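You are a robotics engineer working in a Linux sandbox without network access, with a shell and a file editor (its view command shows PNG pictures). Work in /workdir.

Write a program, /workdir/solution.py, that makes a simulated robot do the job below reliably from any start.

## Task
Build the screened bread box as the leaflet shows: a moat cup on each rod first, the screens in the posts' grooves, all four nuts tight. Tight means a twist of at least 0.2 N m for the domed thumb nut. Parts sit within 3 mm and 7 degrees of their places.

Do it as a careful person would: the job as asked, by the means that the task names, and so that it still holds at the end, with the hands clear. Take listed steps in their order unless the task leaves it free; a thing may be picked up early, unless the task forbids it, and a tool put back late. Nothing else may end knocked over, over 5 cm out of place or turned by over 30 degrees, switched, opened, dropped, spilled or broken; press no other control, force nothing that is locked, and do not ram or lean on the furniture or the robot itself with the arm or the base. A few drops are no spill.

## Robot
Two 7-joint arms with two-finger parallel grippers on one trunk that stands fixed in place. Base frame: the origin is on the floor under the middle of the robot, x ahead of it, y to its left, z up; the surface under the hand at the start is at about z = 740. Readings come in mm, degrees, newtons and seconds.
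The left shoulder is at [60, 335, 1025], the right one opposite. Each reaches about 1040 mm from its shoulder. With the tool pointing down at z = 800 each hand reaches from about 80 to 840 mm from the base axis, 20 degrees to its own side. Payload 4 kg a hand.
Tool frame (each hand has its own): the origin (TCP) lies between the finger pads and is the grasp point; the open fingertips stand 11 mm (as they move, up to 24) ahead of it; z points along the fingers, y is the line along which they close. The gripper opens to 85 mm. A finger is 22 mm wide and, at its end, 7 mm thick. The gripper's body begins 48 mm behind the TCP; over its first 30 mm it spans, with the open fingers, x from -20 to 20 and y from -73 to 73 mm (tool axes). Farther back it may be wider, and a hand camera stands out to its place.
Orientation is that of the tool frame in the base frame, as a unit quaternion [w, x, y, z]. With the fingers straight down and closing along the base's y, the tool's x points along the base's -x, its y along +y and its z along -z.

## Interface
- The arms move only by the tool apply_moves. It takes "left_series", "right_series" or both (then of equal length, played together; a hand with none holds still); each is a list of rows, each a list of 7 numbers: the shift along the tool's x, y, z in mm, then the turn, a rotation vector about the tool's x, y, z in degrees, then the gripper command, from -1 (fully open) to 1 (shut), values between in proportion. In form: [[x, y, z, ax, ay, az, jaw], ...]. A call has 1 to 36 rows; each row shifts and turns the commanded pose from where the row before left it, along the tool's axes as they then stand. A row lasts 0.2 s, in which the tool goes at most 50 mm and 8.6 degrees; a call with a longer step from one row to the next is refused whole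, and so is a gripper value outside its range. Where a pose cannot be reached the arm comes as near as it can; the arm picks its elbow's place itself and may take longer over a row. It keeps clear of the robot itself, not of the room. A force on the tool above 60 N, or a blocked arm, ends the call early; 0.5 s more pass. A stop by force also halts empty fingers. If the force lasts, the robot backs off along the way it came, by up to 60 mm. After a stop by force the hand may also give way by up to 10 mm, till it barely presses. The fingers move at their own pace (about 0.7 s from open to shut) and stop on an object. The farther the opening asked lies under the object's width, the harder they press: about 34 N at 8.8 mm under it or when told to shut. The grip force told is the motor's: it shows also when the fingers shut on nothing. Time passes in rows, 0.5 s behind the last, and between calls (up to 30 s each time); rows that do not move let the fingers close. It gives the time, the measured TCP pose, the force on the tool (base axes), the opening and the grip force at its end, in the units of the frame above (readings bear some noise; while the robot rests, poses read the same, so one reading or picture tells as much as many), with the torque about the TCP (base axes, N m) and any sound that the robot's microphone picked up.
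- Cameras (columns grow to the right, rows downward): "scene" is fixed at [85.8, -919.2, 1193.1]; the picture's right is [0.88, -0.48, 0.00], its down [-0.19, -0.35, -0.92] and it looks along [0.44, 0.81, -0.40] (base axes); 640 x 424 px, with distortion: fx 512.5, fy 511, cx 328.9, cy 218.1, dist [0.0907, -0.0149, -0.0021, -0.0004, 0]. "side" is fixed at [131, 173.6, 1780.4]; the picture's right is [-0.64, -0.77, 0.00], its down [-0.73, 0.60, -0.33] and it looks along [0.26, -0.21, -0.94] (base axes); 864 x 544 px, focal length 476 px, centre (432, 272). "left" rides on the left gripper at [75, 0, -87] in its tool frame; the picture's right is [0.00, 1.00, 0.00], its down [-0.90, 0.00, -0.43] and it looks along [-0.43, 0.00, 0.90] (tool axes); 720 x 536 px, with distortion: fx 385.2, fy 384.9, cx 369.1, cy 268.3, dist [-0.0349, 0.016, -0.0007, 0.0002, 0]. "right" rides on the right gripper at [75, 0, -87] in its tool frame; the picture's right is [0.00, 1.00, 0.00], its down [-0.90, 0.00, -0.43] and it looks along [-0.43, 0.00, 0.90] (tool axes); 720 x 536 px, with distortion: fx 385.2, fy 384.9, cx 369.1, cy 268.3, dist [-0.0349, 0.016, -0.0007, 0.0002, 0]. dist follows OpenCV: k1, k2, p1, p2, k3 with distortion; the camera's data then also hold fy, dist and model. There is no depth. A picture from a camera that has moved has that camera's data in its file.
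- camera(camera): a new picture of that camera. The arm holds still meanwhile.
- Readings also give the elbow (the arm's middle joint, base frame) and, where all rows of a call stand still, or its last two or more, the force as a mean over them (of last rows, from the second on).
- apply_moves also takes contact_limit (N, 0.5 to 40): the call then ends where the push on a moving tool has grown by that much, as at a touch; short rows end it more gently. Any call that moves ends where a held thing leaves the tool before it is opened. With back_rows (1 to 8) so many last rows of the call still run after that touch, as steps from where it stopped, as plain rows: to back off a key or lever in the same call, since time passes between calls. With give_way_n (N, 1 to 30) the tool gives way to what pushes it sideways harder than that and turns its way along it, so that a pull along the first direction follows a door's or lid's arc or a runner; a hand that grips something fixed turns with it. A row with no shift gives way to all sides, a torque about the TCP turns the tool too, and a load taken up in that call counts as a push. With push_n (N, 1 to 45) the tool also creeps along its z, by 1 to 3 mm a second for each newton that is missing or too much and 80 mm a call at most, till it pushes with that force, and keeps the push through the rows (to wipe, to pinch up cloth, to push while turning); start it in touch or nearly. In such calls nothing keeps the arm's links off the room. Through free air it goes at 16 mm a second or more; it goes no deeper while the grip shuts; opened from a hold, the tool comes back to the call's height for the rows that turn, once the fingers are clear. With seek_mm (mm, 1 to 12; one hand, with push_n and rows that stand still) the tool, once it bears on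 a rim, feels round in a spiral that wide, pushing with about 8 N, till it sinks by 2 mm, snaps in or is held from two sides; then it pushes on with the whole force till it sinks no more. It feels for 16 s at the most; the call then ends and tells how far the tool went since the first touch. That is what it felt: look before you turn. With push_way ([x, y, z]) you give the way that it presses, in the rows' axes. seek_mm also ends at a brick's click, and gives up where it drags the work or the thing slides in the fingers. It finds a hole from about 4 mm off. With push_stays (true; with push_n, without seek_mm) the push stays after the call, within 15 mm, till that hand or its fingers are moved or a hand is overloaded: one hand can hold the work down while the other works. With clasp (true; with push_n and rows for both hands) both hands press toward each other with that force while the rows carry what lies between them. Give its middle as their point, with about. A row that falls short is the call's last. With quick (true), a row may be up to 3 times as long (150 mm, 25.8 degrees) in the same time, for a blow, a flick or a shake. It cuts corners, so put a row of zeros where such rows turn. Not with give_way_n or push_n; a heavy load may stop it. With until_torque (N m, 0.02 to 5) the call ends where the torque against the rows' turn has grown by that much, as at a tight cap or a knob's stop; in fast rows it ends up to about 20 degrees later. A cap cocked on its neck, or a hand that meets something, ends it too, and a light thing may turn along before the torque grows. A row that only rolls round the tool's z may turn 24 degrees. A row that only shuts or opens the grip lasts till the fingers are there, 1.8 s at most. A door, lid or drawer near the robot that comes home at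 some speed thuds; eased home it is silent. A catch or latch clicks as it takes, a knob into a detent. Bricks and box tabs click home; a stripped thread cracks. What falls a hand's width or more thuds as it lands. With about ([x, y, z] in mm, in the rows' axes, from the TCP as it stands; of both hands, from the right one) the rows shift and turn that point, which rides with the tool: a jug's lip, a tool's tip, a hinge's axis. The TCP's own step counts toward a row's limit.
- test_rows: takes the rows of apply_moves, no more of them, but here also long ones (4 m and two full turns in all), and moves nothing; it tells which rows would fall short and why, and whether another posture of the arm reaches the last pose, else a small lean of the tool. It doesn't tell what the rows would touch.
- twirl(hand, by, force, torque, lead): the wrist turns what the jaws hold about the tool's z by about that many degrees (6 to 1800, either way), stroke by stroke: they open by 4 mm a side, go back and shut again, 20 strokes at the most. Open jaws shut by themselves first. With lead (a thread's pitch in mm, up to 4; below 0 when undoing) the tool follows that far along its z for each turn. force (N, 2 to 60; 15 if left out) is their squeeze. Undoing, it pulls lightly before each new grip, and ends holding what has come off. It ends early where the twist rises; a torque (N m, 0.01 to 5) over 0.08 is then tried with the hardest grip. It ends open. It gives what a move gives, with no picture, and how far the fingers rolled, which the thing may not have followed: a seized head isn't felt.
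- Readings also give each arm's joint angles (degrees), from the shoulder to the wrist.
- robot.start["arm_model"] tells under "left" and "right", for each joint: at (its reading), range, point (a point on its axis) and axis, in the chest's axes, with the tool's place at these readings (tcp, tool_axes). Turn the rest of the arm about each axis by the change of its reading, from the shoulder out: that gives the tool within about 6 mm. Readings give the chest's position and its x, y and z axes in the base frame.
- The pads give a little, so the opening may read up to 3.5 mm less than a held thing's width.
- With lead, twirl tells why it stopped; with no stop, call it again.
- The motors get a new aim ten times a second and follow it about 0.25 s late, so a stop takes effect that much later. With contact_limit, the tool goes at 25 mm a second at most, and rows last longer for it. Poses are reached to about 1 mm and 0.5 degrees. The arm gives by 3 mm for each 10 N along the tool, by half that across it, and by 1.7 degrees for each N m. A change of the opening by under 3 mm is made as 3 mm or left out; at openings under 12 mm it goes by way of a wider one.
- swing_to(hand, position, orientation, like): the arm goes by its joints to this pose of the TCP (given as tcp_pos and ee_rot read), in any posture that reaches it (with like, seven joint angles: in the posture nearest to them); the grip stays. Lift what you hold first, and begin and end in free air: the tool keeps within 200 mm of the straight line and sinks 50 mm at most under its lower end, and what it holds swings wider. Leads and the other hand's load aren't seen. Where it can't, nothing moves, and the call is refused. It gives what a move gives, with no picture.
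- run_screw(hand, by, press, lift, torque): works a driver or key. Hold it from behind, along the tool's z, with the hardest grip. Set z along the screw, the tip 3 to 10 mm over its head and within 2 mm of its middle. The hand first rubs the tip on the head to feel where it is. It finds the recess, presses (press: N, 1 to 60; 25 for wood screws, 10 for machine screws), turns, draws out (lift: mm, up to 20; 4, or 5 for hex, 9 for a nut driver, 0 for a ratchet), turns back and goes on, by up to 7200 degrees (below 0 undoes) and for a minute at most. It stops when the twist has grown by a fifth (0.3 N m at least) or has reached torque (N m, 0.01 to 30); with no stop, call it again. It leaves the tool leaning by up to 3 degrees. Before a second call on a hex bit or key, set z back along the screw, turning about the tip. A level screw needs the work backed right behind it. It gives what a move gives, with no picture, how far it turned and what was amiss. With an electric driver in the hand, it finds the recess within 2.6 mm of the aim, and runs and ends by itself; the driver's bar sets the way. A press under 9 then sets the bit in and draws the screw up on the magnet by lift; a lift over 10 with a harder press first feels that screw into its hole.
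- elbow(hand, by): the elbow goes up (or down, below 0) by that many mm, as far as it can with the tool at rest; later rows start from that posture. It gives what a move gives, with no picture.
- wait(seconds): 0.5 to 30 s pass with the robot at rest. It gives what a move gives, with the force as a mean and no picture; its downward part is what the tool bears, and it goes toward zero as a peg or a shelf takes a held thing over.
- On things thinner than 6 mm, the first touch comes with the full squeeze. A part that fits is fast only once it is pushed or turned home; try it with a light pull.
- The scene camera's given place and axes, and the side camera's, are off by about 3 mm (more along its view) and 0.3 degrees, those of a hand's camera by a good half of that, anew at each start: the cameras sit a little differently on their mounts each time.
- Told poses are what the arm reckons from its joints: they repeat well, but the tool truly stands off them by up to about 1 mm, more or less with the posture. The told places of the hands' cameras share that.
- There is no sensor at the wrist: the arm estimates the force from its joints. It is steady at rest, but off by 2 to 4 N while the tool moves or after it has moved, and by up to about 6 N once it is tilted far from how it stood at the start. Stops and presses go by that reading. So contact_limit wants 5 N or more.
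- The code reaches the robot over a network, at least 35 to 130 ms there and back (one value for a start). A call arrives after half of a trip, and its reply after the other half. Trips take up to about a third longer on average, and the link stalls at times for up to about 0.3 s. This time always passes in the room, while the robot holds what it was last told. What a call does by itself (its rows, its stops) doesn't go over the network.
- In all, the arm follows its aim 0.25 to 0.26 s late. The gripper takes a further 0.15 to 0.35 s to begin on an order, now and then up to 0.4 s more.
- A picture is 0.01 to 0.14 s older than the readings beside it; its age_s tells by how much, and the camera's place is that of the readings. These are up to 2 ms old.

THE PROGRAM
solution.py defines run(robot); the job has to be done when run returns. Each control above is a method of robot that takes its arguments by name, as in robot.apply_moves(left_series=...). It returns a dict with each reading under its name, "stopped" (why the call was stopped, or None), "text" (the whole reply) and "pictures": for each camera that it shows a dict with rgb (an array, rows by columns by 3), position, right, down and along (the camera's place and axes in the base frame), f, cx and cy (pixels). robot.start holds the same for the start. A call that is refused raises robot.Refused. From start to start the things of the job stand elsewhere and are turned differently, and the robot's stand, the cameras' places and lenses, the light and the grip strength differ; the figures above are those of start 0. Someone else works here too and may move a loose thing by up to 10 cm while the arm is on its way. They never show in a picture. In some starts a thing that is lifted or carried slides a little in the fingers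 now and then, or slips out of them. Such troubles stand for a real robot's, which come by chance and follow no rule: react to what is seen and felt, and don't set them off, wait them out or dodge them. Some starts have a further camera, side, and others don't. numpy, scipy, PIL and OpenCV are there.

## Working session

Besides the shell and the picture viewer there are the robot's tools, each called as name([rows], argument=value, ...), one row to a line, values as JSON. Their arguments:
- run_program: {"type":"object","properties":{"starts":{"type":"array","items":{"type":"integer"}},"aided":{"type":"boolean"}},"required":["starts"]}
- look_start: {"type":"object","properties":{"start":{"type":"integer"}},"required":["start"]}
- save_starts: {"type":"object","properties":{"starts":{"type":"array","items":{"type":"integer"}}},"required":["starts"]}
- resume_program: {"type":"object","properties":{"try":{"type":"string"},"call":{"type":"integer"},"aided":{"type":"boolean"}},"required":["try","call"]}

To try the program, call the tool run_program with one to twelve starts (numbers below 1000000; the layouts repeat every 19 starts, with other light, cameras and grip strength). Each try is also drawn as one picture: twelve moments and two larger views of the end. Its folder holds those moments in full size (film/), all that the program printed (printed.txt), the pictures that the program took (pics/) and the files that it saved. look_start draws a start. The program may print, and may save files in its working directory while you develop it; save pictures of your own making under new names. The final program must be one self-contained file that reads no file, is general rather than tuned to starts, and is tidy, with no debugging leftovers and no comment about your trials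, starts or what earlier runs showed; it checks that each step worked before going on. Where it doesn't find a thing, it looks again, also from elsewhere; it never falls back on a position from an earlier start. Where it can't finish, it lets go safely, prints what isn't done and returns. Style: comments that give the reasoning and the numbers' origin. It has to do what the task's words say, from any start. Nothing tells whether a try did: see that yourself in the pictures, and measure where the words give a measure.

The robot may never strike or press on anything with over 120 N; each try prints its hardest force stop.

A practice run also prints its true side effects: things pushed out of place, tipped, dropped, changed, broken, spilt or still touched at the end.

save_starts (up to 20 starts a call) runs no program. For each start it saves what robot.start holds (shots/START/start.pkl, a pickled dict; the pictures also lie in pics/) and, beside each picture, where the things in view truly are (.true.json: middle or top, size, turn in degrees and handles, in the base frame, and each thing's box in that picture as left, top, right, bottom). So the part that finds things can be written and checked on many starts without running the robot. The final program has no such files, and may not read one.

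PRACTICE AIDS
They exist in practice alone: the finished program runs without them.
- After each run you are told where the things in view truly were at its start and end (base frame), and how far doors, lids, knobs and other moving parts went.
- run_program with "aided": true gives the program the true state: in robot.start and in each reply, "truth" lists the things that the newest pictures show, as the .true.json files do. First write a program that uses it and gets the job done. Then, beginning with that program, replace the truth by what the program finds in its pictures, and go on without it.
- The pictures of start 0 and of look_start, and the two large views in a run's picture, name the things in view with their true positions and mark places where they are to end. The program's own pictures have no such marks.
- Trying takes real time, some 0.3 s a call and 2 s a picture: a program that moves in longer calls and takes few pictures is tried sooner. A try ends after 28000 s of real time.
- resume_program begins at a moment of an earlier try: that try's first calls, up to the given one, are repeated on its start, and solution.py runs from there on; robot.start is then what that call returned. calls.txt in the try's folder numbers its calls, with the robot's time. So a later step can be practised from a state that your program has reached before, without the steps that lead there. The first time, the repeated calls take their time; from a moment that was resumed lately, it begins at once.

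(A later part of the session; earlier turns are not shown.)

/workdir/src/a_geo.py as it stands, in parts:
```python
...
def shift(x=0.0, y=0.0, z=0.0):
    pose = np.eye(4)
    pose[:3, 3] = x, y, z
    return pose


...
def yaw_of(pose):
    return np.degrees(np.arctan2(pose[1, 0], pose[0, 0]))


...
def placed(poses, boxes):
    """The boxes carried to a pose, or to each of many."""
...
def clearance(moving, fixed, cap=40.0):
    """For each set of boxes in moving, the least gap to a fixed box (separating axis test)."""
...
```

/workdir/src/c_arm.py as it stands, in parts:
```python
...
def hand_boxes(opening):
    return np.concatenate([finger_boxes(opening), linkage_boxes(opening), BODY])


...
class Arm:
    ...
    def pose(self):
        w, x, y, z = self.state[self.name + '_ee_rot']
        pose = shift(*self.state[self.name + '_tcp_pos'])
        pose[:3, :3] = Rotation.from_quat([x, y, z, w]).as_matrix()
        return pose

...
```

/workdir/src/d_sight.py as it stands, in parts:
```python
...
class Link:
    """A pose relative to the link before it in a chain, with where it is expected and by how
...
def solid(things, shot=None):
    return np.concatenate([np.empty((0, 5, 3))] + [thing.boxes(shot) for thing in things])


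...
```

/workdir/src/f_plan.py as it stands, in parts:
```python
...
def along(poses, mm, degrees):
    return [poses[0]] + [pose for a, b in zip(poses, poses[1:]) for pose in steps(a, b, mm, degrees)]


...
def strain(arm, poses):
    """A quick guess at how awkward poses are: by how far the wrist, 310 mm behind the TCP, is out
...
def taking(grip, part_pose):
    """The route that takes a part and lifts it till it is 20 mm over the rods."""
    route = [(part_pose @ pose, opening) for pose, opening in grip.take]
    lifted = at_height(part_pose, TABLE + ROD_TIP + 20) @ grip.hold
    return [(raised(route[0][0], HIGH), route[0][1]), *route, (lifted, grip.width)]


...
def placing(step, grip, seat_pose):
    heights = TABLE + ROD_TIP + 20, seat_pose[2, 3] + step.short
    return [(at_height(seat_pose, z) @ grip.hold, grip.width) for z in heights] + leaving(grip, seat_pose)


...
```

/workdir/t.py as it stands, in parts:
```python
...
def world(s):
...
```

```bash
cd /workdir; cat src/e_steps.py src/f_plan.py; cat t.py t2.py
```

```text
# ------------------------------------------------------------------ the leaflet's steps

SHUT = 0.0
HIGH = TABLE + ROD_TIP + 55      # from this TCP height on, the fingers are well over the rods


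class Grip:
    """A way to hold a part. take and leave are lists of (tool pose in the part's frame, opening):
    take leads from the pose for the close look to the shut fingers, and leave frees them from
    the part on its seat. The part is carried in the pose hold, and it is width thick there."""

    def __init__(self, hold, width, take, leave, cost=0.0):
        self.hold, self.width, self.take, self.leave, self.cost = hold, width, take, leave, cost


def pinch(hold, width, opening, rise, cost=0.0):
    """A grip from above: straight down onto the part, and straight up off it."""
    above = shift(z=rise) @ hold
    return Grip(hold, width, [(above, opening), (hold, opening), (hold, SHUT)],
                [(hold, opening), (above, opening)], cost)


def at_edge(edge, side, height, tilt, gap, depth):
    """A tool pose for a board's edge, with one finger over it and one under it. The lower pad
    passes the edge at height, slopes down by tilt and reaches depth beyond the edge.
    edge is a frame on the lower edge whose x points into the board."""
    pad = edge @ shift(z=height) @ turn(Y, tilt)
    return pad @ frame((depth - fingertip(gap), 0, gap / 2), side * Y, X)


def board_grip(shape, bearing, side, thickness, leave):
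    """A board lies on a riser only 22 mm high, and the hand is 146 mm across its fingers. So the
    hand comes in sloping by 30 degrees, and levels out as it raises the edge and shuts."""
    edge = turn(Z, bearing) @ shift(x=-(85 if bearing % 180 else 105))

    def poses(*rows):
        return [(at_edge(edge, side, height, tilt, max(opening, thickness), depth), opening)
                for height, tilt, opening, depth in rows]

    take = poses((60, 30, 36, -25), (-2, 30, 36, -15), (-2, 30, 36, 26), (12, 25, thickness + 19, 26),
                 (24, 19, thickness + 13, 26), (35, 12, thickness + 7, 26), (35, 12, SHUT, 26), (70, 0, SHUT, 26))
    return Grip(poses((0, 0, SHUT, 22))[0][0], thickness, take, poses(*leave))


class Step:
    """Parts of one shape: the height they wait at, their seats on the plinth, the height over
    the table where they meet the rods or grooves, and how far short of the seat they are let go."""

    def __init__(self, shape, foot, seats, grips, entry=ROD_TIP, short=0.0):
        self.shape, self.foot, self.seats, self.grips = shape, TABLE + foot, seats, grips
        self.entry, self.short = entry - seats[0][2, 3], short
        self.spins = [turn(Z, angle) for angle in range(0, 360, shape.period or 15)]


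def on_rods(height, yaws=(0, 0, 0, 0)):
    return [upright((*rod, height), yaw) for rod, yaw in zip(RODS, yaws)]


# The stack over the table: plinth 16, cup 32, floor 8, post 105, roof 8.
CUP_SEAT, FLOOR_SEAT, POST_SEAT, ROOF_SEAT, NUT_SEAT = np.cumsum([PLINTH_TOP, 32, 8, 105, 8])

# A rod comes up through the cup by 133 mm, so the hand leans out of its way and takes the hub
# with the corner of its fingertips.
CUPS = Step(CUP, 0, on_rods(CUP_SEAT), [pinch(shift(z=19) @ downward(0, 39) @ shift(-11, 0, -24), 16, 30, 45)])
# Level, the hand would reach the table before the floor board its seat: it slopes and opens, and
# the board sinks down the rods on the lower finger.
FLOOR_LEAVE = [(30, 5, SHUT, 22), (22, 11, 20, 22), (13, 17, 26, 22), (5, 23, 31, 22), (-4, 29, 36, 22),
               (-4, 29, 36, -20), (60, 29, 36, -50)]
FLOORS = Step(FLOOR, 22, [shift(z=FLOOR_SEAT)],
              [board_grip(FLOOR, 0, side, 12.7, FLOOR_LEAVE) for side in (1, -1)], short=38)
POSTS = Step(POST, 0, on_rods(POST_SEAT, (180, 90, 0, -90)),
             [pinch(shift(z=97) @ downward(yaw, lean), 22, 36, 55, abs(lean) / 10)
              for yaw in (0, 90, 180, 270) for lean in (0, 15, 30, -15)])
SCREEN_GRIPS = [pinch(shift(z=104) @ downward(0, lean), 6, 20, 50, abs(lean) / 8) for lean in (0, 20, -20)]
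LONG_SCREENS = Step(LONG_SCREEN, 6, [shift(0, y, POST_SEAT) for y in (70, -70)], SCREEN_GRIPS, ROOF_SEAT)
SHORT_SCREENS = Step(SHORT_SCREEN, 6, [upright((x, 0, POST_SEAT), 90) for x in (90, -90)], SCREEN_GRIPS, ROOF_SEAT)
ROOF_LEAVE = [(9, 0, 20, 22), (9, 0, 20, 6), (-2, 0, 20, 6), (-2, 0, 20, -25), (70, 0, 20, -35)]
ROOFS = Step(ROOF, 22, [turn(Z, yaw) @ shift(z=ROOF_SEAT) for yaw in (0,)],
             [board_grip(ROOF, bearing, side, 8, ROOF_LEAVE) for bearing in (0, 180) for side in (1, -1)], short=9)
NUTS = Step(NUT, 0, on_rods(NUT_SEAT), [pinch(shift(z=26) @ downward(0), 26, 42, 50)], short=6)


# ------------------------------------------------------------------ planning

def raised(pose, z):
    return at_height(pose, max(pose[2, 3], z))


def along(poses, mm, degrees):
    return [poses[0]] + [pose for a, b in zip(poses, poses[1:]) for pose in steps(a, b, mm, degrees)]


def arc(start, end, long_way):
    """Poses from start to end, turning the short way round or the long way."""
    change = difference(end, start)
    if long_way:
        change[3:] -= 360 * unit(change[3:])
    return [nudged(start, change * k / 6) for k in range(7)]


def room(route, obstacles):
    """The least gap of the hand along a route of (pose, opening). The fingers have to work close
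    to things, so 5 mm are added to theirs, and the table (the first obstacle) is left out."""
    least = np.inf
    for (a, _), (b, opening) in zip(route, route[1:]):
        boxes = placed(along([a, b], 20, 15), hand_boxes(opening))
        least = min(least, clearance(boxes[:, :4], obstacles[1:], 20).min() + 5,
                    clearance(boxes[:, 4:], obstacles, 20).min())
    return least


def strain(arm, poses):
    """A quick guess at how awkward poses are: by how far the wrist, 310 mm behind the TCP, is out
    of its easy range from the shoulder or over on the other arm's side, and by how far the hand
    points back at the shoulder."""
    poses = np.array(poses)
    wrist = poses[:, :3, 3] - 310 * poses[:, :3, 2]
    reach, across = wrist - arm.chain.points[1], np.maximum(30 - arm.side * wrist[:, 1], 0)
    distance = np.linalg.norm(reach, axis=1)
    backward = -(unit(reach) * poses[:, :3, 2]).sum(1)
    return (np.maximum(abs(distance - 540) - 130, 0) / 6 + across / 25 + np.maximum(backward - 0.3, 0) * 30).max()


def swing_room(arm, start, end, obstacles):
    joints = np.linspace(start, end, int(abs(end - start).max() / 6) + 2)
    hand = placed(arm.chain.forward(joints)[0], hand_boxes(arm.opening))
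    return min(clearance(hand, obstacles).min(), clearance(arm.chain.links(joints), obstacles).min())


def posture_for(arm, poses, obstacles, starts=None):
    """The posture at the first pose from which the arm gets through all the poses best, and the
    degrees that it then has to spare. Without given starts it has to be open to a swing from home."""
    joints = arm.chain.postures(poses[0]) if starts is None else starts
    if not len(joints):
        return None, -np.inf
    trace, ease = arm.chain.follow(joints, along(poses, 40, 8))
    for k in np.argsort(-np.minimum(ease, 30) + abs(joints - arm.joints).max(1) / 40)[:5]:
        if ease[k] > 0 and clearance(arm.chain.links(trace[::2, k]), obstacles).min() > 10 \
                and (starts is not None or swing_room(arm, HOME, joints[k], obstacles) > 10):
            return joints[k], ease[k]
    return None, -np.inf


class Way:
    """How one part gets to one seat."""

    def __init__(self, step, arm, grip, part, spin, seat, seat_spin):
        self.step, self.arm, self.grip, self.part, self.spin = step, arm, grip, part, spin
        self.seat, self.seat_spin = seat, seat_spin
        self.joints, self.long_way = None, False


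def taking(grip, part_pose):
    """The route that takes a part and lifts it till it is 20 mm over the rods."""
    route = [(part_pose @ pose, opening) for pose, opening in grip.take]
    lifted = at_height(part_pose, TABLE + ROD_TIP + 20) @ grip.hold
    return [(raised(route[0][0], HIGH), route[0][1]), *route, (lifted, grip.width)]


def leaving(grip, seat_pose):
    route = [(seat_pose @ pose, opening) for pose, opening in grip.leave]
    return [*route, (raised(route[-1][0], HIGH), route[-1][1])]


def placing(step, grip, seat_pose):
    heights = TABLE + ROD_TIP + 20, seat_pose[2, 3] + step.short
    return [(at_height(seat_pose, z) @ grip.hold, grip.width) for z in heights] + leaving(grip, seat_pose)


def plan(step, arms, parts, seats, plinth, obstacles):
    """The best way for one of the parts to one of the seats. obstacles(part) leaves that part out."""
    def options(things, route_for):
        for thing, spin in itertools.product(things, step.spins):
            route, around = route_for(thing, spin)
            poses = [pose for pose, _ in route]
            costs = {arm: strain(arm, poses) for arm in arms}
            gap = room(route, around) if min(costs.values()) < 25 else 0
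            if gap > 5:
                yield thing, spin, poses, {arm: cost + 10 - min(gap, 15) / 1.5 for arm, cost in costs.items()}

    around = {part: obstacles(part) for part in parts}
    around[None] = around[parts[0]] if len(parts) == 1 else obstacles(None)
    ranked = []
    for grip in step.grips:
        takes = list(options(parts, lambda part, spin: (taking(grip, part.pose @ spin), around[part])))
        places = takes and list(options(seats, lambda seat, spin: (
            placing(step, grip, plinth.pose @ step.seats[seat] @ spin), around[None])))
        for (part, spin, take, take_cost), (seat, seat_spin, place, place_cost) in itertools.product(takes, places):
            angle = abs(wrap(yaw_of(place[0]) - yaw_of(take[-1])))
            for arm, long_way in itertools.product(arms, {False, angle > 110}):
                cost = grip.cost + take_cost[arm] + place_cost[arm] + (360 - angle if long_way else angle) / 40
                ranked.append((cost, (arm, grip, part, spin, seat, seat_spin), long_way, take, place))
    ranked.sort(key=lambda entry: entry[0])

    best, best_worth, failures = None, -np.inf, collections.Counter()
    for cost, choice, long_way, take, place in ranked:
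        arm, grip, part, spin, seat, seat_spin = choice
        keys = (arm, grip, part, id(spin)), (arm, grip, seat, id(seat_spin))
        if 5 - cost < best_worth or failures.total() > 160:
            break
        if max(failures[key] for key in keys) >= 2:     # leaves time for quite other ways
            continue
        failures.update(keys)
        carry = arc(take[-1], place[0], long_way)
        if room([(pose, grip.width) for pose in carry], around[part]) < 8:
            continue
        joints, ease = posture_for(arm, take + carry + place, around[part])
        worth = min(ease, 15) / 3 - cost
        if ease > 3 and worth > best_worth:
            best, best_worth = Way(step, *choice), worth
            best.joints, best.long_way, best.ease = joints, long_way, ease
    return best


def viewpoint(helper, points, blind, elevations, screening, obstacles):
    """A posture from which the helper's camera sees the points well, and sees them across the
    direction blind, along which the working hand's own camera tells little."""
    middle, ranked = points.mean(0), []
    size = np.linalg.norm(points - middle, axis=1).max()
    for bearing, elevation, extra in itertools.product(range(0, 360, 15), elevations, (0, 70)):
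        # The camera looks 25.5 degrees off the tool. The points go 10 degrees off the picture's
        # middle, away from the fingers.
        tool = downward(bearing, 90 - elevation - 15.5)
        sight = turn(Z, bearing)[:3, :3] @ (np.cos(np.radians(elevation)), 0, -np.sin(np.radians(elevation)))
        eye = middle - sight * (190 + size + extra)
        tool = shift(*eye) @ tool @ shift(*-CAMERA[:3, 3])
        cost = strain(helper, [tool])
        if cost < 16 and clearance(placed([tool], hand_boxes(FULL_OPENING)), obstacles)[0] > 30:
            shown = 1 - hidden(eye, points, screening).mean()
            ranked.append((shown * (1 - (sight @ blind) ** 2) - extra / 500 - cost / 50, tool))
    for _, tool in sorted(ranked, key=lambda entry: -entry[0])[:25]:
        joints, _ = posture_for(helper, [tool], obstacles)
        if joints is not None:
            return joints
    return None
from dev import *
TABLE_BOX=box((190,1000),(-1400,700),(700,737))
def world(s):
    from lib_dev import truth,start
    st=start(s); arms=[Arm(None,n,st) for n in('left','right')]; arms[0].other,arms[1].other=arms[1],arms[0]
    for a in arms:
        st[a.name+'_joint angles']=HOME; P=a.chain.forward(HOME[None])[0][0]; a.link=Link(P,TOOL_SPREAD)
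    T=true_things(truth(s)); pl=[t for t in T if t.shape is PLINTH][0]
    S=[t for t in T if 'screen' in t.shape.name]; c=np.mean([t.pose[:3,3] for t in S],0)
    front=max((t.pose[0,3]+abs(t.pose[0,0])*a+abs(t.pose[0,1])*b) for t in T for sh,a,b in((PLINTH,118,98),(FLOOR,105,85),(ROOF,105,85)) if t.shape is sh)+15
    fixed=[TABLE_BOX,TRUNK,box((front+15,front+300),(pl.pose[1,3]-400,pl.pose[1,3]+400),(740,1015)),*placed(upright((*c[:2],740),yaw_of(S[0].pose)),box(57,71,(0,45))[None])]
    fixed+=[placed(at_height(t.pose,740),box(66,60,(0,19))[None])[0] for t in T if t.shape in(FLOOR,ROOF)]
    return arms,T,pl,fixed
if __name__=='__main__':
  for s in map(int,sys.argv[1:]):
    arms,T,pl,fixed=world(s); out=[]
    obst=lambda part:np.concatenate([fixed,solid([t for t in T if t is not part])])
    for step in CUPS,FLOORS,POSTS,LONG_SCREENS,SHORT_SCREENS,ROOFS,NUTS:
        seats=list(range(len(step.seats)))
        while seats:
            parts=[t for t in T if t.shape is step.shape and t.carrier is None]
            if not parts: break
            t0=time.time(); w=plan(step,arms,parts,seats,pl,obst)
            part,seat=(w.part,w.seat) if w else (parts[0],seats[0])
            out.append(f"{step.shape.name[:5]}:"+(f"{w.arm.name[0]}{w.ease:.0f}{'L' if w.long_way else ''}" if w else 'NONE')+f"/{time.time()-t0:.0f}s")
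            part.carrier=pl; part.link=Link(step.seats[seat],[1]*6); seats.remove(seat)
    print(s,*out,flush=True)
from t import *
arms,T,pl,fixed=world(0)
obst=lambda part:np.concatenate([fixed,solid([t for t in T if t is not part])])
def detail(route,ob):
    for (a,_),(b,o) in zip(route,route[1:]):
        B=placed(along([a,b],20,15),hand_boxes(o))
        g=np.array([[clearance(B[:,i:i+1],ob[j:j+1],20).min() if (j or i>3) else 20 for j in range(len(ob))] for i in range(B.shape[1])])
        i,j=np.unravel_index(g.argmin(),g.shape); print('   ',b[:3,3],o,'gap %.1f'%g.min(),'hand',i,'obst',j,ob[j,0],ob[j,4])

for step in CUPS,FLOORS,POSTS:
    for t,seat in zip([t for t in T if t.shape is step.shape],step.seats): t.carrier=pl; t.link=Link(seat,[1]*6)
step=LONG_SCREENS; part=[t for t in T if t.shape is step.shape][0]
for g in step.grips[:1]:
  for spin in step.spins:
    r=taking(g,part.pose@spin); print(step.shape.name,[strain(a,[p for p,_ in r]) for a in arms]); detail(r,obst(part))
    for seat in step.seats:
        r=placing(step,g,pl.pose@seat@spin); print([strain(a,[p for p,_ in r]) for a in arms]); detail(r,obst(None))
```

```bash
cd /workdir; cat dev.py rec.py lib_dev.py mk.sh mont.py; ls exp runs shots; cat exp/survey.py
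```

```text
import glob,pickle,json,time,sys,os
for _f in sorted(glob.glob('/workdir/src/*.py')): exec(compile(open(_f).read(),_f,'exec'))
np.set_printoptions(suppress=True,linewidth=170,precision=2)
KIND={'bread box plinth':PLINTH,'rimmed floor board':FLOOR,'green roof board':ROOF,'moat cup':CUP,'grooved post':POST,'long fly screen':LONG_SCREEN,'short fly screen':SHORT_SCREEN,'domed thumb nut':NUT}
class Fake:
    class Refused(Exception): pass
    def camera(s,camera): return s.reply
def replay(run,model_from=None):
    """yields (index, arms, shot, truth) for each camera call of a logged run"""
    d=f'/workdir/runs/{run}'; L=pickle.load(open(d+'/log.pkl','rb'))
    st=dict(L[0][2])
    if 'arm_model' not in st: st['arm_model']=pickle.load(open('/workdir/shots/0/start.pkl','rb'))['arm_model']
    fk=Fake(); arms={n:Arm(fk,n,st) for n in('left','right')}
    arms['left'].other,arms['right'].other=arms['right'],arms['left']
    files={c:[f for f in sorted(glob.glob(f'{d}/pics/*_{c}.png'),key=lambda f:int(f.split('/')[-1].split('_')[0])) if '/000_' not in f] for c in arms}
    for i,(n,k,r) in enumerate(L):
        if n=='camera':
            c=k['camera']
            if c not in arms: continue
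            f=files[c].pop(0); p=dict(r['pictures'][c]); p['rgb']=cv2.imread(f)[:,:,::-1].copy()
            fk.reply={'pictures':{c:p}}; sh=arms[c].look(); sh.file=f; sh.arm=arms[c]; sh.i=i
            yield i,arms,sh,r.get('truth',[])
        elif 'refused' not in r and i:
            st.update(r)
            for c,a in arms.items():
                if k.get('hand')==c or c+'_series' in k: a.link=Link(a.pose,TOOL_SPREAD)
def true_things(truths):
    T=[]
    for t in truths:
        sh=KIND[t['name']]; p=np.array([*t['centre'][:2],t['foot_top_z'][0]])
        if any(o.shape is sh and np.linalg.norm(o.pose[:3,3]-p)<12 for o in T): continue
        th=Thing(sh,upright(p,t['yaw']),[20,20,.3,.1,.1,10 if sh.period else .01]); th.true=th.pose; T.append(th)
    return T
def draw(shot,seen,scale=2,box_=None):
    im=cv2.resize(shot.rgb[:,:,::-1],None,fx=scale,fy=scale,interpolation=cv2.INTER_CUBIC)
    for s in seen:
        if s.shot is not shot: continue
        m=s.pull(np.zeros(1),1.0)[0]
        for p,w in zip(s.pixels,m):
            cv2.circle(im,tuple(np.round(((p+.5)*scale-.5)*8).astype(int).tolist()),8,(0,255,0) if w>.4 else (0,0,255),-1,cv2.LINE_AA,3)
    if box_ is not None:
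        x0,y0,x1,y1=[int(v*scale) for v in box_]; im=im[max(y0,0):y1,max(x0,0):x1]
    return im
def draw_boxes(shot,boxes,im,scale=2,col=(255,0,255)):
    for b in boxes:
        for ax in range(3):
            o=[a for a in range(3) if a!=ax]
            for s1 in(1,-1):
                for s2 in(1,-1):
                    P=b[0]+s1*b[1+o[0]]*b[4,o[0]]+s2*b[1+o[1]]*b[4,o[1]]+np.linspace(-1,1,12)[:,None]*b[1+ax]*b[4,ax]
                    px,ok=shot.project(P)
                    for j in range(11):
                        if ok[j] and ok[j+1]: cv2.line(im,tuple((px[j]*scale).astype(int).tolist()),tuple((px[j+1]*scale).astype(int).tolist()),col,1,cv2.LINE_AA)
    return im
SURVEYS=[r.split('/')[-1] for r in sorted(glob.glob('/workdir/runs/01[89]_*'))]
def survey_data(run):
    R=list(replay(run)); return R[0][1],[r[2] for r in R],true_things([t for r in R for t in r[3]])

# ---- development recorder (not part of the final program) ----
import pickle as _pk
class _Rec:
    def __init__(s,r):
        s._r=r; s.start=r.start; s.Refused=r.Refused; s.log=[('start',{},s._slim(r.start))]
    def _slim(s,d):
        d=dict(d); d['pictures']={c:{k:v for k,v in p.items() if k!='rgb'} for c,p in d.get('pictures',{}).items()}; return d
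    def __getattr__(s,n):
        f=getattr(s._r,n)
        def g(*a,**k):
            try: r=f(*a,**k)
            except s.Refused as e:
                s.log.append((n,k,{'refused':str(e)})); raise
            s.log.append((n,k,s._slim(r))); return r
        return g
_run=run
def run(robot):
    r=_Rec(robot)
    try: _run(r)
    finally: _pk.dump(r.log,open('log.pkl','wb'))
import json,pickle,glob,numpy as np
def truth(s):
    T={}
    for f in sorted(glob.glob(f'/workdir/shots/{s}/pics/*.true.json')):
        for t in json.load(open(f))['things']:
            T[(t['name'],tuple(t['centre']))]=t
    return [T[k] for k in sorted(T)]
def start(s): return pickle.load(open(f'/workdir/shots/{s}/start.pkl','rb'))
import cv2
def load(path):
    path=path.replace('.png','')
    p=json.load(open(path+'.json'))
    for k in('position','right','down','along','dist'):
        if k in p: p[k]=np.array(p[k],float)
    p['rgb']=cv2.imread(path+'.png')[:,:,::-1].copy()
    return p
def proj(p,X):
    X=np.asarray(X,float); d=X-p['position']
    z=d@p['along']; x=d@p['right']/z; y=d@p['down']/z
    k1,k2,p1,p2,k3=p.get('dist',[0]*5)
    r2=x*x+y*y; k=1+r2*(k1+r2*(k2+r2*k3))
    xd=x*k+2*p1*x*y+p2*(r2+2*x*x); yd=y*k+p1*(r2+2*y*y)+2*p2*x*y
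    return np.stack([p['f']*xd+p['cx'],p.get('fy',p['f'])*yd+p['cy']],-1)
def ortho(p,c,half,res,yaw=0,grid=None,U=None,V=None):
    hx,hy=(half,half) if np.isscalar(half) else half
    a=np.radians(yaw)
    if U is None: U=np.array([np.cos(a),np.sin(a),0]); V=np.array([np.sin(a),-np.cos(a),0])
    u=np.arange(-hx,hx+1e-6,1/res); v=np.arange(-hy,hy+1e-6,1/res)
    X=np.array(c,float)+u[None,:,None]*np.array(U)+v[:,None,None]*np.array(V)
    uv=proj(p,X).astype(np.float32)
    im=cv2.remap(p['rgb'][:,:,::-1],uv[...,0],uv[...,1],cv2.INTER_CUBIC)
    if grid:
        ov=im.copy()
        for g in np.arange(-(hx//grid)*grid,hx+1e-6,grid): cv2.line(ov,(int(round((g+hx)*res)),0),(int(round((g+hx)*res)),9999),(0,255,255) if g else (0,0,255),1)
        for g in np.arange(-(hy//grid)*grid,hy+1e-6,grid): cv2.line(ov,(0,int(round((g+hy)*res))),(9999,int(round((g+hy)*res))),(0,255,255) if g else (0,0,255),1)
        im=cv2.addWeighted(im,.7,ov,.3,0)
    return im
def ray(p,uv):
    K=np.array([[p['f'],0,p['cx']],[0,p.get('fy',p['f']),p['cy']],[0,0,1]])
    x,y=cv2.undistortPoints(np.array([[uv]],float),K,np.array(p.get('dist',[0]*5),float))[0,0]
    d=x*p['right']+y*p['down']+p['along']; return d/np.linalg.norm(d)
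def onz(p,uv,z):
    d=ray(p,uv); return p['position']+d*(z-p['position'][2])/d[2]
def tri(*obs):
    A=np.zeros((3,3));b=np.zeros(3)
    for p,uv in obs:
        d=ray(p,uv);M=np.eye(3)-np.outer(d,d);A+=M;b+=M@p['position']
    return np.linalg.solve(A,b)
cat base.py xstart.py xkin.py exp/$1.py rec.py > solution.py
import sys,cv2,numpy as np
# usage: mont.py out cols scale files...
out,cols,sc=sys.argv[1],int(sys.argv[2]),float(sys.argv[3])
ims=[]
for f in sys.argv[4:]:
    i=cv2.imread(f)
    i=cv2.resize(i,None,fx=sc,fy=sc,interpolation=cv2.INTER_CUBIC if sc>1 else cv2.INTER_AREA)
    cv2.putText(i,f.split('/')[-1],(5,18),0,0.6,(0,255,255),2); ims.append(i)
H=max(i.shape[0] for i in ims);W=max(i.shape[1] for i in ims)
rows=-(-len(ims)//cols)
M=np.zeros((rows*H,cols*W,3),np.uint8)
for k,i in enumerate(ims): M[k//cols*H:k//cols*H+i.shape[0],k%cols*W:k%cols*W+i.shape[1]]=i
cv2.imwrite(out,M)
exp:
cup.py
cup2.py
floor.py
floor2.py
nut.py
post.py
scr.py
survey.py
trunk.py

runs:
002_start0
003_start0
004_start0
005_start0
006_start0
007_start0
007_start1
007_start12
007_start4
008_start0
009_start0
010_start0
011_start0
012_start0
013_start0
014_start0
015_start0
016_start0
017_start0
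018_start20
018_start21
018_start22
018_start24
018_start25
018_start26
018_start27
018_start28
018_start29
018_start30
019_start23
019_start31
019_start33
019_start34
019_start35
019_start36
019_start37
020_start0

shots:
0
1
10
11
12
13
14
15
16
17
18
2
3
4
5
6
7
8
9
VIEWS = [(400, 330, 1150, 0, -10), (400, 60, 1150, 0, -10), (450, 20, 1120, 80, 0),
         (560, 60, 1160, 170, -25), (560, 330, 1160, 180, -25), (500, 400, 1120, 260, 0)]
import time
def run(robot):
    state=dict(robot.start); arms=[Arm(robot,n,state) for n in('left','right')]
    t0=time.time()
    for a in arms:
        p=a.pose; p[:3,3]=min(p[0,3],480),a.side*max(a.side*p[1,3],200),max(p[2,3],1080)
        a.go(at_height(a.pose,max(1030,a.pose[2,3])),p)
    for a in arms:
        a.swing(HOME)
    t1=time.time()
    for a in arms:
        P=[shift(x,a.side*y,z)@downward(a.side*yaw,lean)@shift(*-CAMERA[:3,3]) for x,y,z,yaw,lean in VIEWS]
        q=a.chain.postures(P[0]); fine=[p for u,v in zip(P,P[1:]) for p in steps(u,v,30,6)]
        tr,e=a.chain.follow(q,fine); k=np.argmax(e)
        a.swing(q[k])
        for p in P: a.go(p); robot.camera(camera=a.name)
        d=np.abs(a.joints-tr[-1,k]).max()
        a.swing(HOME)
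    print(round(e[k]),round(d),round(t1-t0),round(time.time()-t1),state['clock'])
```

View /workdir/start0/pics/000_scene.png

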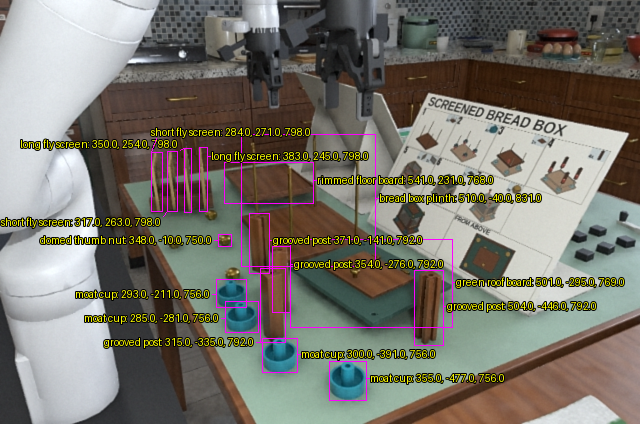

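View /workdir/start0/pics/000_side.png

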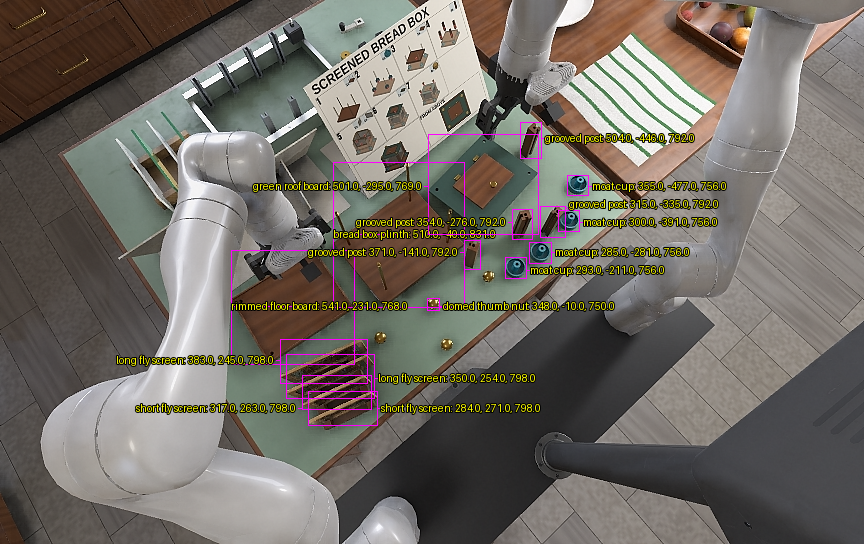

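```bash
cd /workdir; cat > t2.py <<'E'
from t import *
import sys
arms,T,pl,fixed=world(int(sys.argv[1]))
obst=lambda part:np.concatenate([fixed,solid([t for t in T if t is not part])])
def detail(route,ob):
    for (a,_),(b,o) in zip(route,route[1:]):
        B=placed(along([a,b],20,15),hand_boxes(o))
        g=np.array([[clearance(B[:,i:i+1],ob[j:j+1],20).min() if (j or i>3) else 20 for j in range(len(ob))] for i in range(B.shape[1])])
        i,j=np.unravel_index(g.argmin(),g.shape)
        if g.min()<10: print('   ',b[:3,3],o,'gap %.1f'%g.min(),'hand',i,'obst',j,ob[j,0],ob[j,4])
order=[CUPS,FLOORS,POSTS,LONG_SCREENS,SHORT_SCREENS,ROOFS,NUTS]; k=int(sys.argv[2])
for step in order[:k]:
    for t,seat in zip([t for t in T if t.shape is step.shape],step.seats): t.carrier=pl; t.link=Link(seat,[1]*6)
step=order[k]; part=[t for t in T if t.shape is step.shape][0]
print(pl.pose[:3,3],yaw_of(pl.pose),part.pose[:3,3],yaw_of(part.pose))
for g in step.grips[:4]:
  for spin in step.spins:
    r=taking(g,part.pose@spin); st=[strain(a,[p for p,_ in r]) for a in arms]; print('take',r[-1][0][:3,2],r[-1][0][:3,0],np.round(st))
    if min(st)<25: detail(r,obst(part))
    for seat in step.seats:
        r=placing(step,g,pl.pose@seat@spin); st=[strain(a,[p for p,_ in r]) for a in arms]; print('place',r[0][0][:3,2],np.round(st))
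        if min(st)<25: detail(r,obst(None))
E
python t2.py 0 1; cat exp/floor2.py
```

```text
[510. -40. 740.] -89.99999999999999 [541. 231. 762.] -94.0
take [-0.07 -1.    0.  ] [ 1.   -0.07  0.  ] [  8. 120.]
    [547.51 324.08 774.03] 36 gap 3.0 hand 9 obst 0 [ 595.  -350.   718.5] [ 405.  1050.    18.5]
    [547.69 326.65 787.24] 31.7 gap 3.0 hand 9 obst 0 [ 595.  -350.   718.5] [ 405.  1050.    18.5]
place [ 0. -1.  0.] [ 0. 64.]
    [510.    67.29 832.35] 12.7 gap 0.0 hand 4 obst 72 [541. 231. 766.] [105.  85.   4.]
    [510.    66.73 824.53] 0.0 gap -5.0 hand 4 obst 75 [533.8  128.   772.35] [ 1.75 85.    2.35]
    [510.    65.17 820.22] 20 gap -5.0 hand 4 obst 72 [541. 231. 766.] [105.  85.   4.]
    [510.    62.91 813.96] 26 gap -6.0 hand 9 obst 75 [533.8  128.   772.35] [ 1.75 85.    2.35]
    [510.    60.23 807.81] 31 gap -7.0 hand 9 obst 75 [533.8  128.   772.35] [ 1.75 85.    2.35]
    [510.    57.05 800.17] 36 gap -8.0 hand 9 obst 75 [533.8  128.   772.35] [ 1.75 85.    2.35]
    [510.    93.79 820.54] 36 gap -7.0 hand 9 obst 75 [533.8  128.   772.35] [ 1.75 85.    2.35]
take [0.07 1.   0.  ] [-1.    0.07  0.  ] [27.  0.]
    [531.41  93.86 861.53] 36 gap 5.0 hand 12 obst 9 [440.   50.  838.5] [ 2.   2.  82.5]
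    [532.01 102.5  794.53] 36 gap -3.0 hand 12 obst 9 [440.   50.  838.5] [ 2.   2.  82.5]
    [534.49 137.92 774.03] 36 gap -20.0 hand 12 obst 9 [440.   50.  838.5] [ 2.   2.  82.5]
    [534.31 135.35 787.24] 31.7 gap -20.0 hand 12 obst 9 [440.   50.  838.5] [ 2.   2.  82.5]
    [534.11 132.49 797.44] 25.7 gap -20.0 hand 12 obst 9 [440.   50.  838.5] [ 2.   2.  82.5]
    [533.95 130.13 806.25] 19.7 gap -20.0 hand 12 obst 9 [440.   50.  838.5] [ 2.   2.  82.5]
    [533.88 129.24 802.86] 0.0 gap -17.0 hand 12 obst 9 [440.   50.  838.5] [ 2.   2.  82.5]
    [533.79 127.96 838.35] 0.0 gap -16.0 hand 12 obst 9 [440.   50.  838.5] [ 2.   2.  82.5]
    [533.52 123.97 947.35] 12.7 gap 0.0 hand 12 obst 9 [440.   50.  838.5] [ 2.   2.  82.5]
place [-0.  1.  0.] [80.  1.]
    [ 510.   -147.29  832.35] 12.7 gap -2.0 hand 9 obst 19 [ 501. -295.  766.] [105.  85.   4.]
    [ 510.   -146.73  824.53] 0.0 gap -20.0 hand 11 obst 34 [ 506.41 -443.41  792.5 ] [ 8.5  8.5 52.5]
    [ 510.   -145.17  820.22] 20 gap -20.0 hand 11 obst 34 [ 506.41 -443.41  792.5 ] [ 8.5  8.5 52.5]
    [ 510.   -142.91  813.96] 26 gap -13.0 hand 11 obst 34 [ 506.41 -443.41  792.5 ] [ 8.5  8.5 52.5]
    [ 510.   -140.23  807.81] 31 gap -5.0 hand 4 obst 20 [ 504.95 -294.37  773.  ] [61. 50.  3.]
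    [ 510.   -137.05  800.17] 36 gap -4.0 hand 9 obst 19 [ 501. -295.  766.] [105.  85.   4.]
    [ 510.   -173.79  820.54] 36 gap -4.0 hand 9 obst 19 [ 501. -295.  766.] [105.  85.   4.]
    [ 510.   -200.02  899.08] 36 gap 9.0 hand 9 obst 20 [ 504.95 -294.37  773.  ] [61. 50.  3.]
take [-0.07 -1.    0.  ] [-1.    0.07  0.  ] [  8. 120.]
    [547.51 324.08 774.03] 36 gap 3.0 hand 7 obst 0 [ 595.  -350.   718.5] [ 405.  1050.    18.5]
    [547.69 326.65 787.24] 31.7 gap 3.0 hand 7 obst 0 [ 595.  -350.   718.5] [ 405.  1050.    18.5]
place [ 0. -1.  0.] [ 0. 64.]
    [510.    67.29 832.35] 12.7 gap 0.0 hand 4 obst 72 [541. 231. 766.] [105.  85.   4.]
    [510.    66.73 824.53] 0.0 gap -5.0 hand 4 obst 75 [533.8  128.   772.35] [ 1.75 85.    2.35]
    [510.    65.17 820.22] 20 gap -5.0 hand 4 obst 72 [541. 231. 766.] [105.  85.   4.]
    [510.    62.91 813.96] 26 gap -6.0 hand 7 obst 75 [533.8  128.   772.35] [ 1.75 85.    2.35]
    [510.    60.23 807.81] 31 gap -7.0 hand 7 obst 75 [533.8  128.   772.35] [ 1.75 85.    2.35]
    [510.    57.05 800.17] 36 gap -8.0 hand 7 obst 75 [533.8  128.   772.35] [ 1.75 85.    2.35]
    [510.    93.79 820.54] 36 gap -7.0 hand 7 obst 75 [533.8  128.   772.35] [ 1.75 85.    2.35]
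take [0.07 1.   0.  ] [ 1.   -0.07  0.  ] [27.  0.]
    [532.01 102.5  794.53] 36 gap 5.0 hand 7 obst 6 [510.   -40.   748.25] [117.5   97.5    7.05]
    [534.49 137.92 774.03] 36 gap -14.0 hand 7 obst 6 [510.   -40.   748.25] [117.5   97.5    7.05]
    [534.31 135.35 787.24] 31.7 gap -14.0 hand 7 obst 6 [510.   -40.   748.25] [117.5   97.5    7.05]
    [534.11 132.49 797.44] 25.7 gap -7.0 hand 7 obst 6 [510.   -40.   748.25] [117.5   97.5    7.05]
    [533.95 130.13 806.25] 19.7 gap -3.0 hand 7 obst 6 [510.   -40.   748.25] [117.5   97.5    7.05]
    [533.88 129.24 802.86] 0.0 gap -3.0 hand 7 obst 6 [510.   -40.   748.25] [117.5   97.5    7.05]
    [533.79 127.96 838.35] 0.0 gap -3.0 hand 7 obst 6 [510.   -40.   748.25] [117.5   97.5    7.05]
    [533.52 123.97 947.35] 12.7 gap 8.0 hand 12 obst 10 [580.   50.  838.5] [ 2.   2.  82.5]
place [-0.  1.  0.] [80.  1.]
    [ 510.   -147.29  832.35] 12.7 gap -2.0 hand 7 obst 19 [ 501. -295.  766.] [105.  85.   4.]
    [ 510.   -146.73  824.53] 0.0 gap -20.0 hand 11 obst 34 [ 506.41 -443.41  792.5 ] [ 8.5  8.5 52.5]
    [ 510.   -145.17  820.22] 20 gap -20.0 hand 11 obst 34 [ 506.41 -443.41  792.5 ] [ 8.5  8.5 52.5]
    [ 510.   -142.91  813.96] 26 gap -13.0 hand 11 obst 34 [ 506.41 -443.41  792.5 ] [ 8.5  8.5 52.5]
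    [ 510.   -140.23  807.81] 31 gap -5.0 hand 4 obst 20 [ 504.95 -294.37  773.  ] [61. 50.  3.]
    [ 510.   -137.05  800.17] 36 gap -4.0 hand 7 obst 19 [ 501. -295.  766.] [105.  85.   4.]
    [ 510.   -173.79  820.54] 36 gap -4.0 hand 7 obst 19 [ 501. -295.  766.] [105.  85.   4.]
    [ 510.   -200.02  899.08] 36 gap 9.0 hand 7 obst 20 [ 504.95 -294.37  773.  ] [61. 50.  3.]
def run(robot):
    b=Bot(robot); h='left'; cam=1
    P=np.array([511,-41,788.]); c=P; u=hdir(-90)
    S=lambda phi,a=-89.5:side(a,phi,cam)
    p0=np.array([510.2,61,0])
    b.go(h,up(p0,940),S(0))
    r=robot.camera(camera='right'); t=near(r,'floor',c)
    p0=p0+up(P-t['centre'],0)+[0.3,0,0]; b.go(h,up(p0,935)); r=robot.camera(camera='right'); t=near(r,'floor',c)
    r=b.go(h,up(p0,905),step=2,contact_limit=6)
    r=robot.camera(camera='right'); t=near(r,'floor',c); near(r,'plinth',c); robot.camera(camera='left')
    if b.last['stopped']: return
    r=b.go(h,up(p0,830),step=5,contact_limit=8)
    r=robot.camera(camera='right'); t=near(r,'floor',c); near(r,'plinth',c); robot.camera(camera='left')
    e=up(p0,788); e[1]=64; s=24-(p0[1]-64)
    for hh,phi,w in ((30,4,0),(18,4,0),(17,10,19),(12,16,25),(6,22,30),(0,26,34),(-5,26,34)):
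        b.go(h,stcp(e+hh*Z,S(phi),max(w,13),s,24-(max(w,13)-13)*3/23),S(phi),w=w,step=3,ang=2,contact_limit=10)
        r=robot.camera(camera='right'); t=near(r,'floor',c); near(r,'plinth',c)
        if hh in(18,0): robot.camera(camera='left')
    b.go(h,b.cmd[h][0]-S(26)[:,2]*40,step=8)
    b.go(h,b.cmd[h][0]-u*30+200*Z)
    r=robot.camera(camera='right'); t=near(r,'floor',c); near(r,'plinth',c)
```

```bash
cd /workdir; cat exp/floor.py; grep -n "def stcp" -A12 base.py; grep -n "def side" -A8 base.py; python - <<'E'
from dev import *
g=FLOORS.grips[0]
for p,o in g.take:
    B=placed(shift(z=22)@p,hand_boxes(o))
    low=B[:,0,2]-(abs(B[:,1:4,2])*B[:,4]).sum(1)
    print(o,p[:3,3],low.round(1))
for p,o in g.leave:
    B=placed(shift(z=48)@p,hand_boxes(o))
    low=B[:,0,2]-(abs(B[:,1:4,2])*B[:,4]).sum(1)
    print(o,p[:3,3],low.round(1))
E
```

```text
def run(robot):
    b=Bot(robot); h='left'; cam=1
    a=-94.2; u=hdir(a); c=np.array([541.5,231.3,762]); e=c-105*u; P=np.array([511,-41,788.]); f=P-105*hdir(-90)
    R=down(-180,-25); ready(b,'right',[(np.array([470,-41,1180])-R@CAM,R)]); b.go('right',w=85); robot.camera(camera='right')
    S=lambda phi,a=a:side(a,phi,cam)
    b.go(h,[450,400,1080])
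    ready(b,h,[(up(e-50*u,1050),S(30)),(e+12*Z,S(30)),(e+40*Z,S(10)),(up(e,950),S(0)),(up(f,950),S(0,-90)),(up(f,820),S(5,-90)),(up(f,800),S(30,-90))])
    p=stcp(e-2*Z,S(30),36,26,21)
    b.go(h,p-S(30)[:,2]*45+[0,0,20],w=36)
    b.go(h,p-S(30)[:,2]*35)
    b.go(h,p,contact_limit=8,step=8)
    for hh,phi,w in ((12,25,32),(24,19,26),(35,12,20),(35,12,0)):
        b.go(h,stcp(e+hh*Z+u*hh*hh/340,S(phi),max(w,13),26,21+(36-max(w,13))*3/23),S(phi),w=w,step=4,ang=2)
        near(robot.camera(camera='right'),'floor',c)
    b.go(h,stcp(e+90*Z,S(0),13,26),S(0),step=8,ang=2)
    b.go(h,stcp(e+175*Z,S(0),13,26),step=20)
    b.go(h,stcp(up(f,937),S(0,-90),13,26),S(0,-90),step=20)
    for k in range(2):
        r=robot.camera(camera='right'); t=near(r,'floor',c); near(r,'plinth',c)
        d=P-t['centre']; d[2]=0
        b.go(h,b.cmd[h][0]+d)
    robot.camera(camera='left');robot.camera(camera='scene')
    r=b.go(h,b.cmd[h][0]-35*Z,step=2,contact_limit=6)
    r=robot.camera(camera='right'); t=near(r,'floor',c); near(r,'plinth',c); robot.camera(camera='left')
36 [-137.47    0.     99.53] [125.7 129.7  88.4  88.1  91.3  94.2 145.  163.6  93.9  88.  127.6 168.4 145.7 156.7 144.9 149.1]
36 [-128.81    0.     32.53] [ 58.7  62.7  21.4  21.1  24.3  27.2  78.   96.6  26.9  21.   60.6 101.4  78.7  89.7  77.9  82.1]
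36 [-93.31   0.    12.03] [38.2 42.2  0.9  0.6  3.8  6.7 57.5 76.1  6.4  0.5 40.1 80.9 58.2 69.2 57.4 61.6]
31.7 [-95.89   0.    25.24] [51.7 55.1 16.7 15.5 10.4 14.3 68.3 86.6 18.7  7.5 45.8 79.2 64.9 74.2 63.9 62.7]
25.7 [-98.75   0.    35.44] [61.8 64.4 30.9 28.8 13.2 18.2 74.8 92.8 28.8 11.  46.9 71.2 67.1 74.2 65.8 58.2]
19.7 [-101.12    0.     44.25] [70.9 72.5 44.7 41.5 14.  20.2 79.5 96.7 37.8 12.5 45.3 58.6 66.4 71.  64.9 49.9]
0.0 [-102.01    0.     40.86] [57.9 59.5 51.  47.8 12.9 19.  66.5 84.5 44.  11.9 41.9 55.2 63.  67.6 61.5 46.5]
0.0 [-103.29    0.     76.35] [ 98.4  98.4  91.4  86.4  35.3  43.3  99.4 114.8  76.4  35.8  60.4  54.4  82.4  82.4  80.4  53.4]
0.0 [-106.73    0.     36.53] [ 82.4  83.1  75.5  71.2  26.6  33.9  86.7 103.2  63.7  26.5  53.5  55.5  75.2  77.1  73.4  51.3]
20 [-105.17    0.     32.22] [ 85.4  87.   58.9  55.5  26.8  33.1  93.5 110.4  51.3  25.4  57.8  69.5  79.   83.2  77.4  61.4]
26 [-102.91    0.     25.96] [ 79.4  81.8  47.9  45.4  27.2  32.5  91.2 108.9  44.3  25.1  60.4  81.6  80.9  87.3  79.5  69.8]
31 [-100.23    0.     19.81] [ 72.9  76.1  38.   36.5  28.3  32.6  88.3 106.5  38.6  25.6  63.3  93.7  82.8  91.4  81.7  78.4]
36 [-97.05   0.    12.17] [ 64.8  68.7  27.2  26.7  28.5  31.6  83.6 102.1  32.   25.3  64.8 104.1  83.   93.7  82.2  85.3]
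36 [-133.79    0.     32.54] [ 85.2  89.1  47.6  47.1  48.9  52.  104.  122.5  52.4  45.6  85.1 124.5 103.4 114.1 102.6 105.7]
36 [-160.02    0.    111.08] [163.7 167.6 126.1 125.6 127.4 130.5 182.5 201.  130.9 124.2 163.7 203.  181.9 192.6 181.2 184.2]
```

```bash
cd /workdir; python - <<'E'
import re
s=open('src/e_steps.py').read()
s=s.replace("(-2, 30, 36, -15), (-2, 30, 36, 26), (12, 25,","(-2, 30, 36, -15), (-2, 30, 36, 20), (12, 25,")
s=s.replace("for yaw in (0,)]","for yaw in (0, 180)]")
open('src/e_steps.py','w').write(s)
s=open('src/f_plan.py').read()
s=s.replace("if gap > 5:","if gap > 3:")
open('src/f_plan.py','w').write(s)
s=open('t.py').read()
s=s.replace("seats=list(range(len(step.seats)))","seats=list(range(len(step.seats)))")
open('t.py','w').write(s)
E
(python t.py 0 1 2 3 4 5 6 7 8 9 > o1.txt &  python t.py 10 11 12 13 14 15 16 17 18 > o2.txt; wait); cat o1.txt o2.txt | sed 's/\/[0-9]*s//g'
```

```text
0 cup:l26 cup:l31 cup:r22 cup:r28 floor:l28 post:l31 post:r25 post:l34 post:l38 long :r31 long :r30 short:r23 short:r24 roof:r15 nut:l21
1 cup:l24 cup:r23 cup:l31 cup:l17 floor:l29 post:l21 post:l37 post:r31 post:r22 long :r32 long :r30 short:r30 short:r17 roof:r21 nut:r22
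2 cup:l30 cup:l28 cup:l27 cup:l30 floor:l30 post:r27 post:r25 post:l32 post:r26 long :l22 long :l15 short:l18 short:r27 roof:r25 nut:l23
3 cup:l32 cup:r30 cup:l27 cup:l36 floor:l38 post:l17 post:r22 post:r22L post:l32 long :l27 long :r30 short:r21 short:r40 roof:r9 nut:r24
4 cup:l30 cup:l32 cup:l25 cup:r25 floor:NONE post:r27 post:r29 post:l9 post:r14L long :l32 long :l32 short:l22 short:NONE roof:NONE nut:l33
5 cup:l21 cup:r23 cup:l23 cup:l24 floor:l23 post:l23 post:l29 post:l32 post:l32 long :l21 long :r29 short:r19 short:r36 roof:r20 nut:l24
6 cup:l30 cup:l31 cup:l39 cup:l27 floor:l31 post:r24 post:r31 post:r21 post:r19 long :r32 long :l21 short:r32 short:r37 roof:r17 nut:l32
7 cup:r23 cup:l34 cup:l36 cup:l31 floor:NONE post:l19 post:l26 post:r20 post:r27 long :l19 long :l21 short:r27 short:NONE roof:NONE nut:l31
8 cup:l30 cup:l30 cup:l28 cup:r24 floor:l24 post:l30 post:l31 post:l16 post:r31 long :l26 long :l26 short:l17 short:l21 roof:r16 nut:l31
9 cup:l31 cup:l28 cup:l31 cup:l32 floor:l22 post:l31 post:l31 post:l31 post:r30 long :l22 long :r23 short:r17 short:l18 roof:r14 nut:l22
10 cup:l30 cup:l30 cup:l27 cup:r21 floor:NONE post:l15 post:r30 post:l12 post:r22 long :l18 long :l21 short:r33 short:NONE roof:NONE nut:l31
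11 cup:l28 cup:l25 cup:l33 cup:l23 floor:l30 post:l34 post:l17 post:l31 post:r17 long :r31 long :r29 short:r18 short:r36 roof:r32 nut:l20
12 cup:l31 cup:l42 cup:r30 cup:r30 floor:NONE post:r33 post:r31 post:r29 post:NONE long :l31 long :NONE short:l32 short:r27 roof:NONE nut:l31
13 cup:l25 cup:l27 cup:r30 cup:r32 floor:l30 post:l27 post:l30 post:l31 post:r33 long :l27 long :l21 short:r18 short:r39 roof:r19 nut:l26
14 cup:l30 cup:r23 cup:r24 cup:l20 floor:NONE post:l29 post:l26 post:r23 post:r24 long :l19 long :r33 short:r32 short:r31 roof:NONE nut:r23
15 cup:l35 cup:l18 cup:r30 cup:NONE floor:NONE post:l32 post:l34 post:l24 post:l33 long :l23 long :r30 short:r26 short:r38 roof:r30 nut:r19
16 cup:l32 cup:l36 cup:r27 cup:NONE floor:NONE post:r25 post:l28 post:r25L post:r14 long :r19 long :r36 short:r32 short:NONE roof:NONE nut:l28
17 cup:l30 cup:l32 cup:l35 cup:r29 floor:l16 post:l33 post:r24 post:l31 post:l28 long :l31 long :l25 short:r34 short:l22 roof:r26 nut:l25
18 cup:l28 cup:l26 cup:r20 cup:l30 floor:NONE post:l31 post:l32 post:r15 post:r12 long :r31 long :r25 short:r32 short:r21 roof:r11 nut:NONE
```

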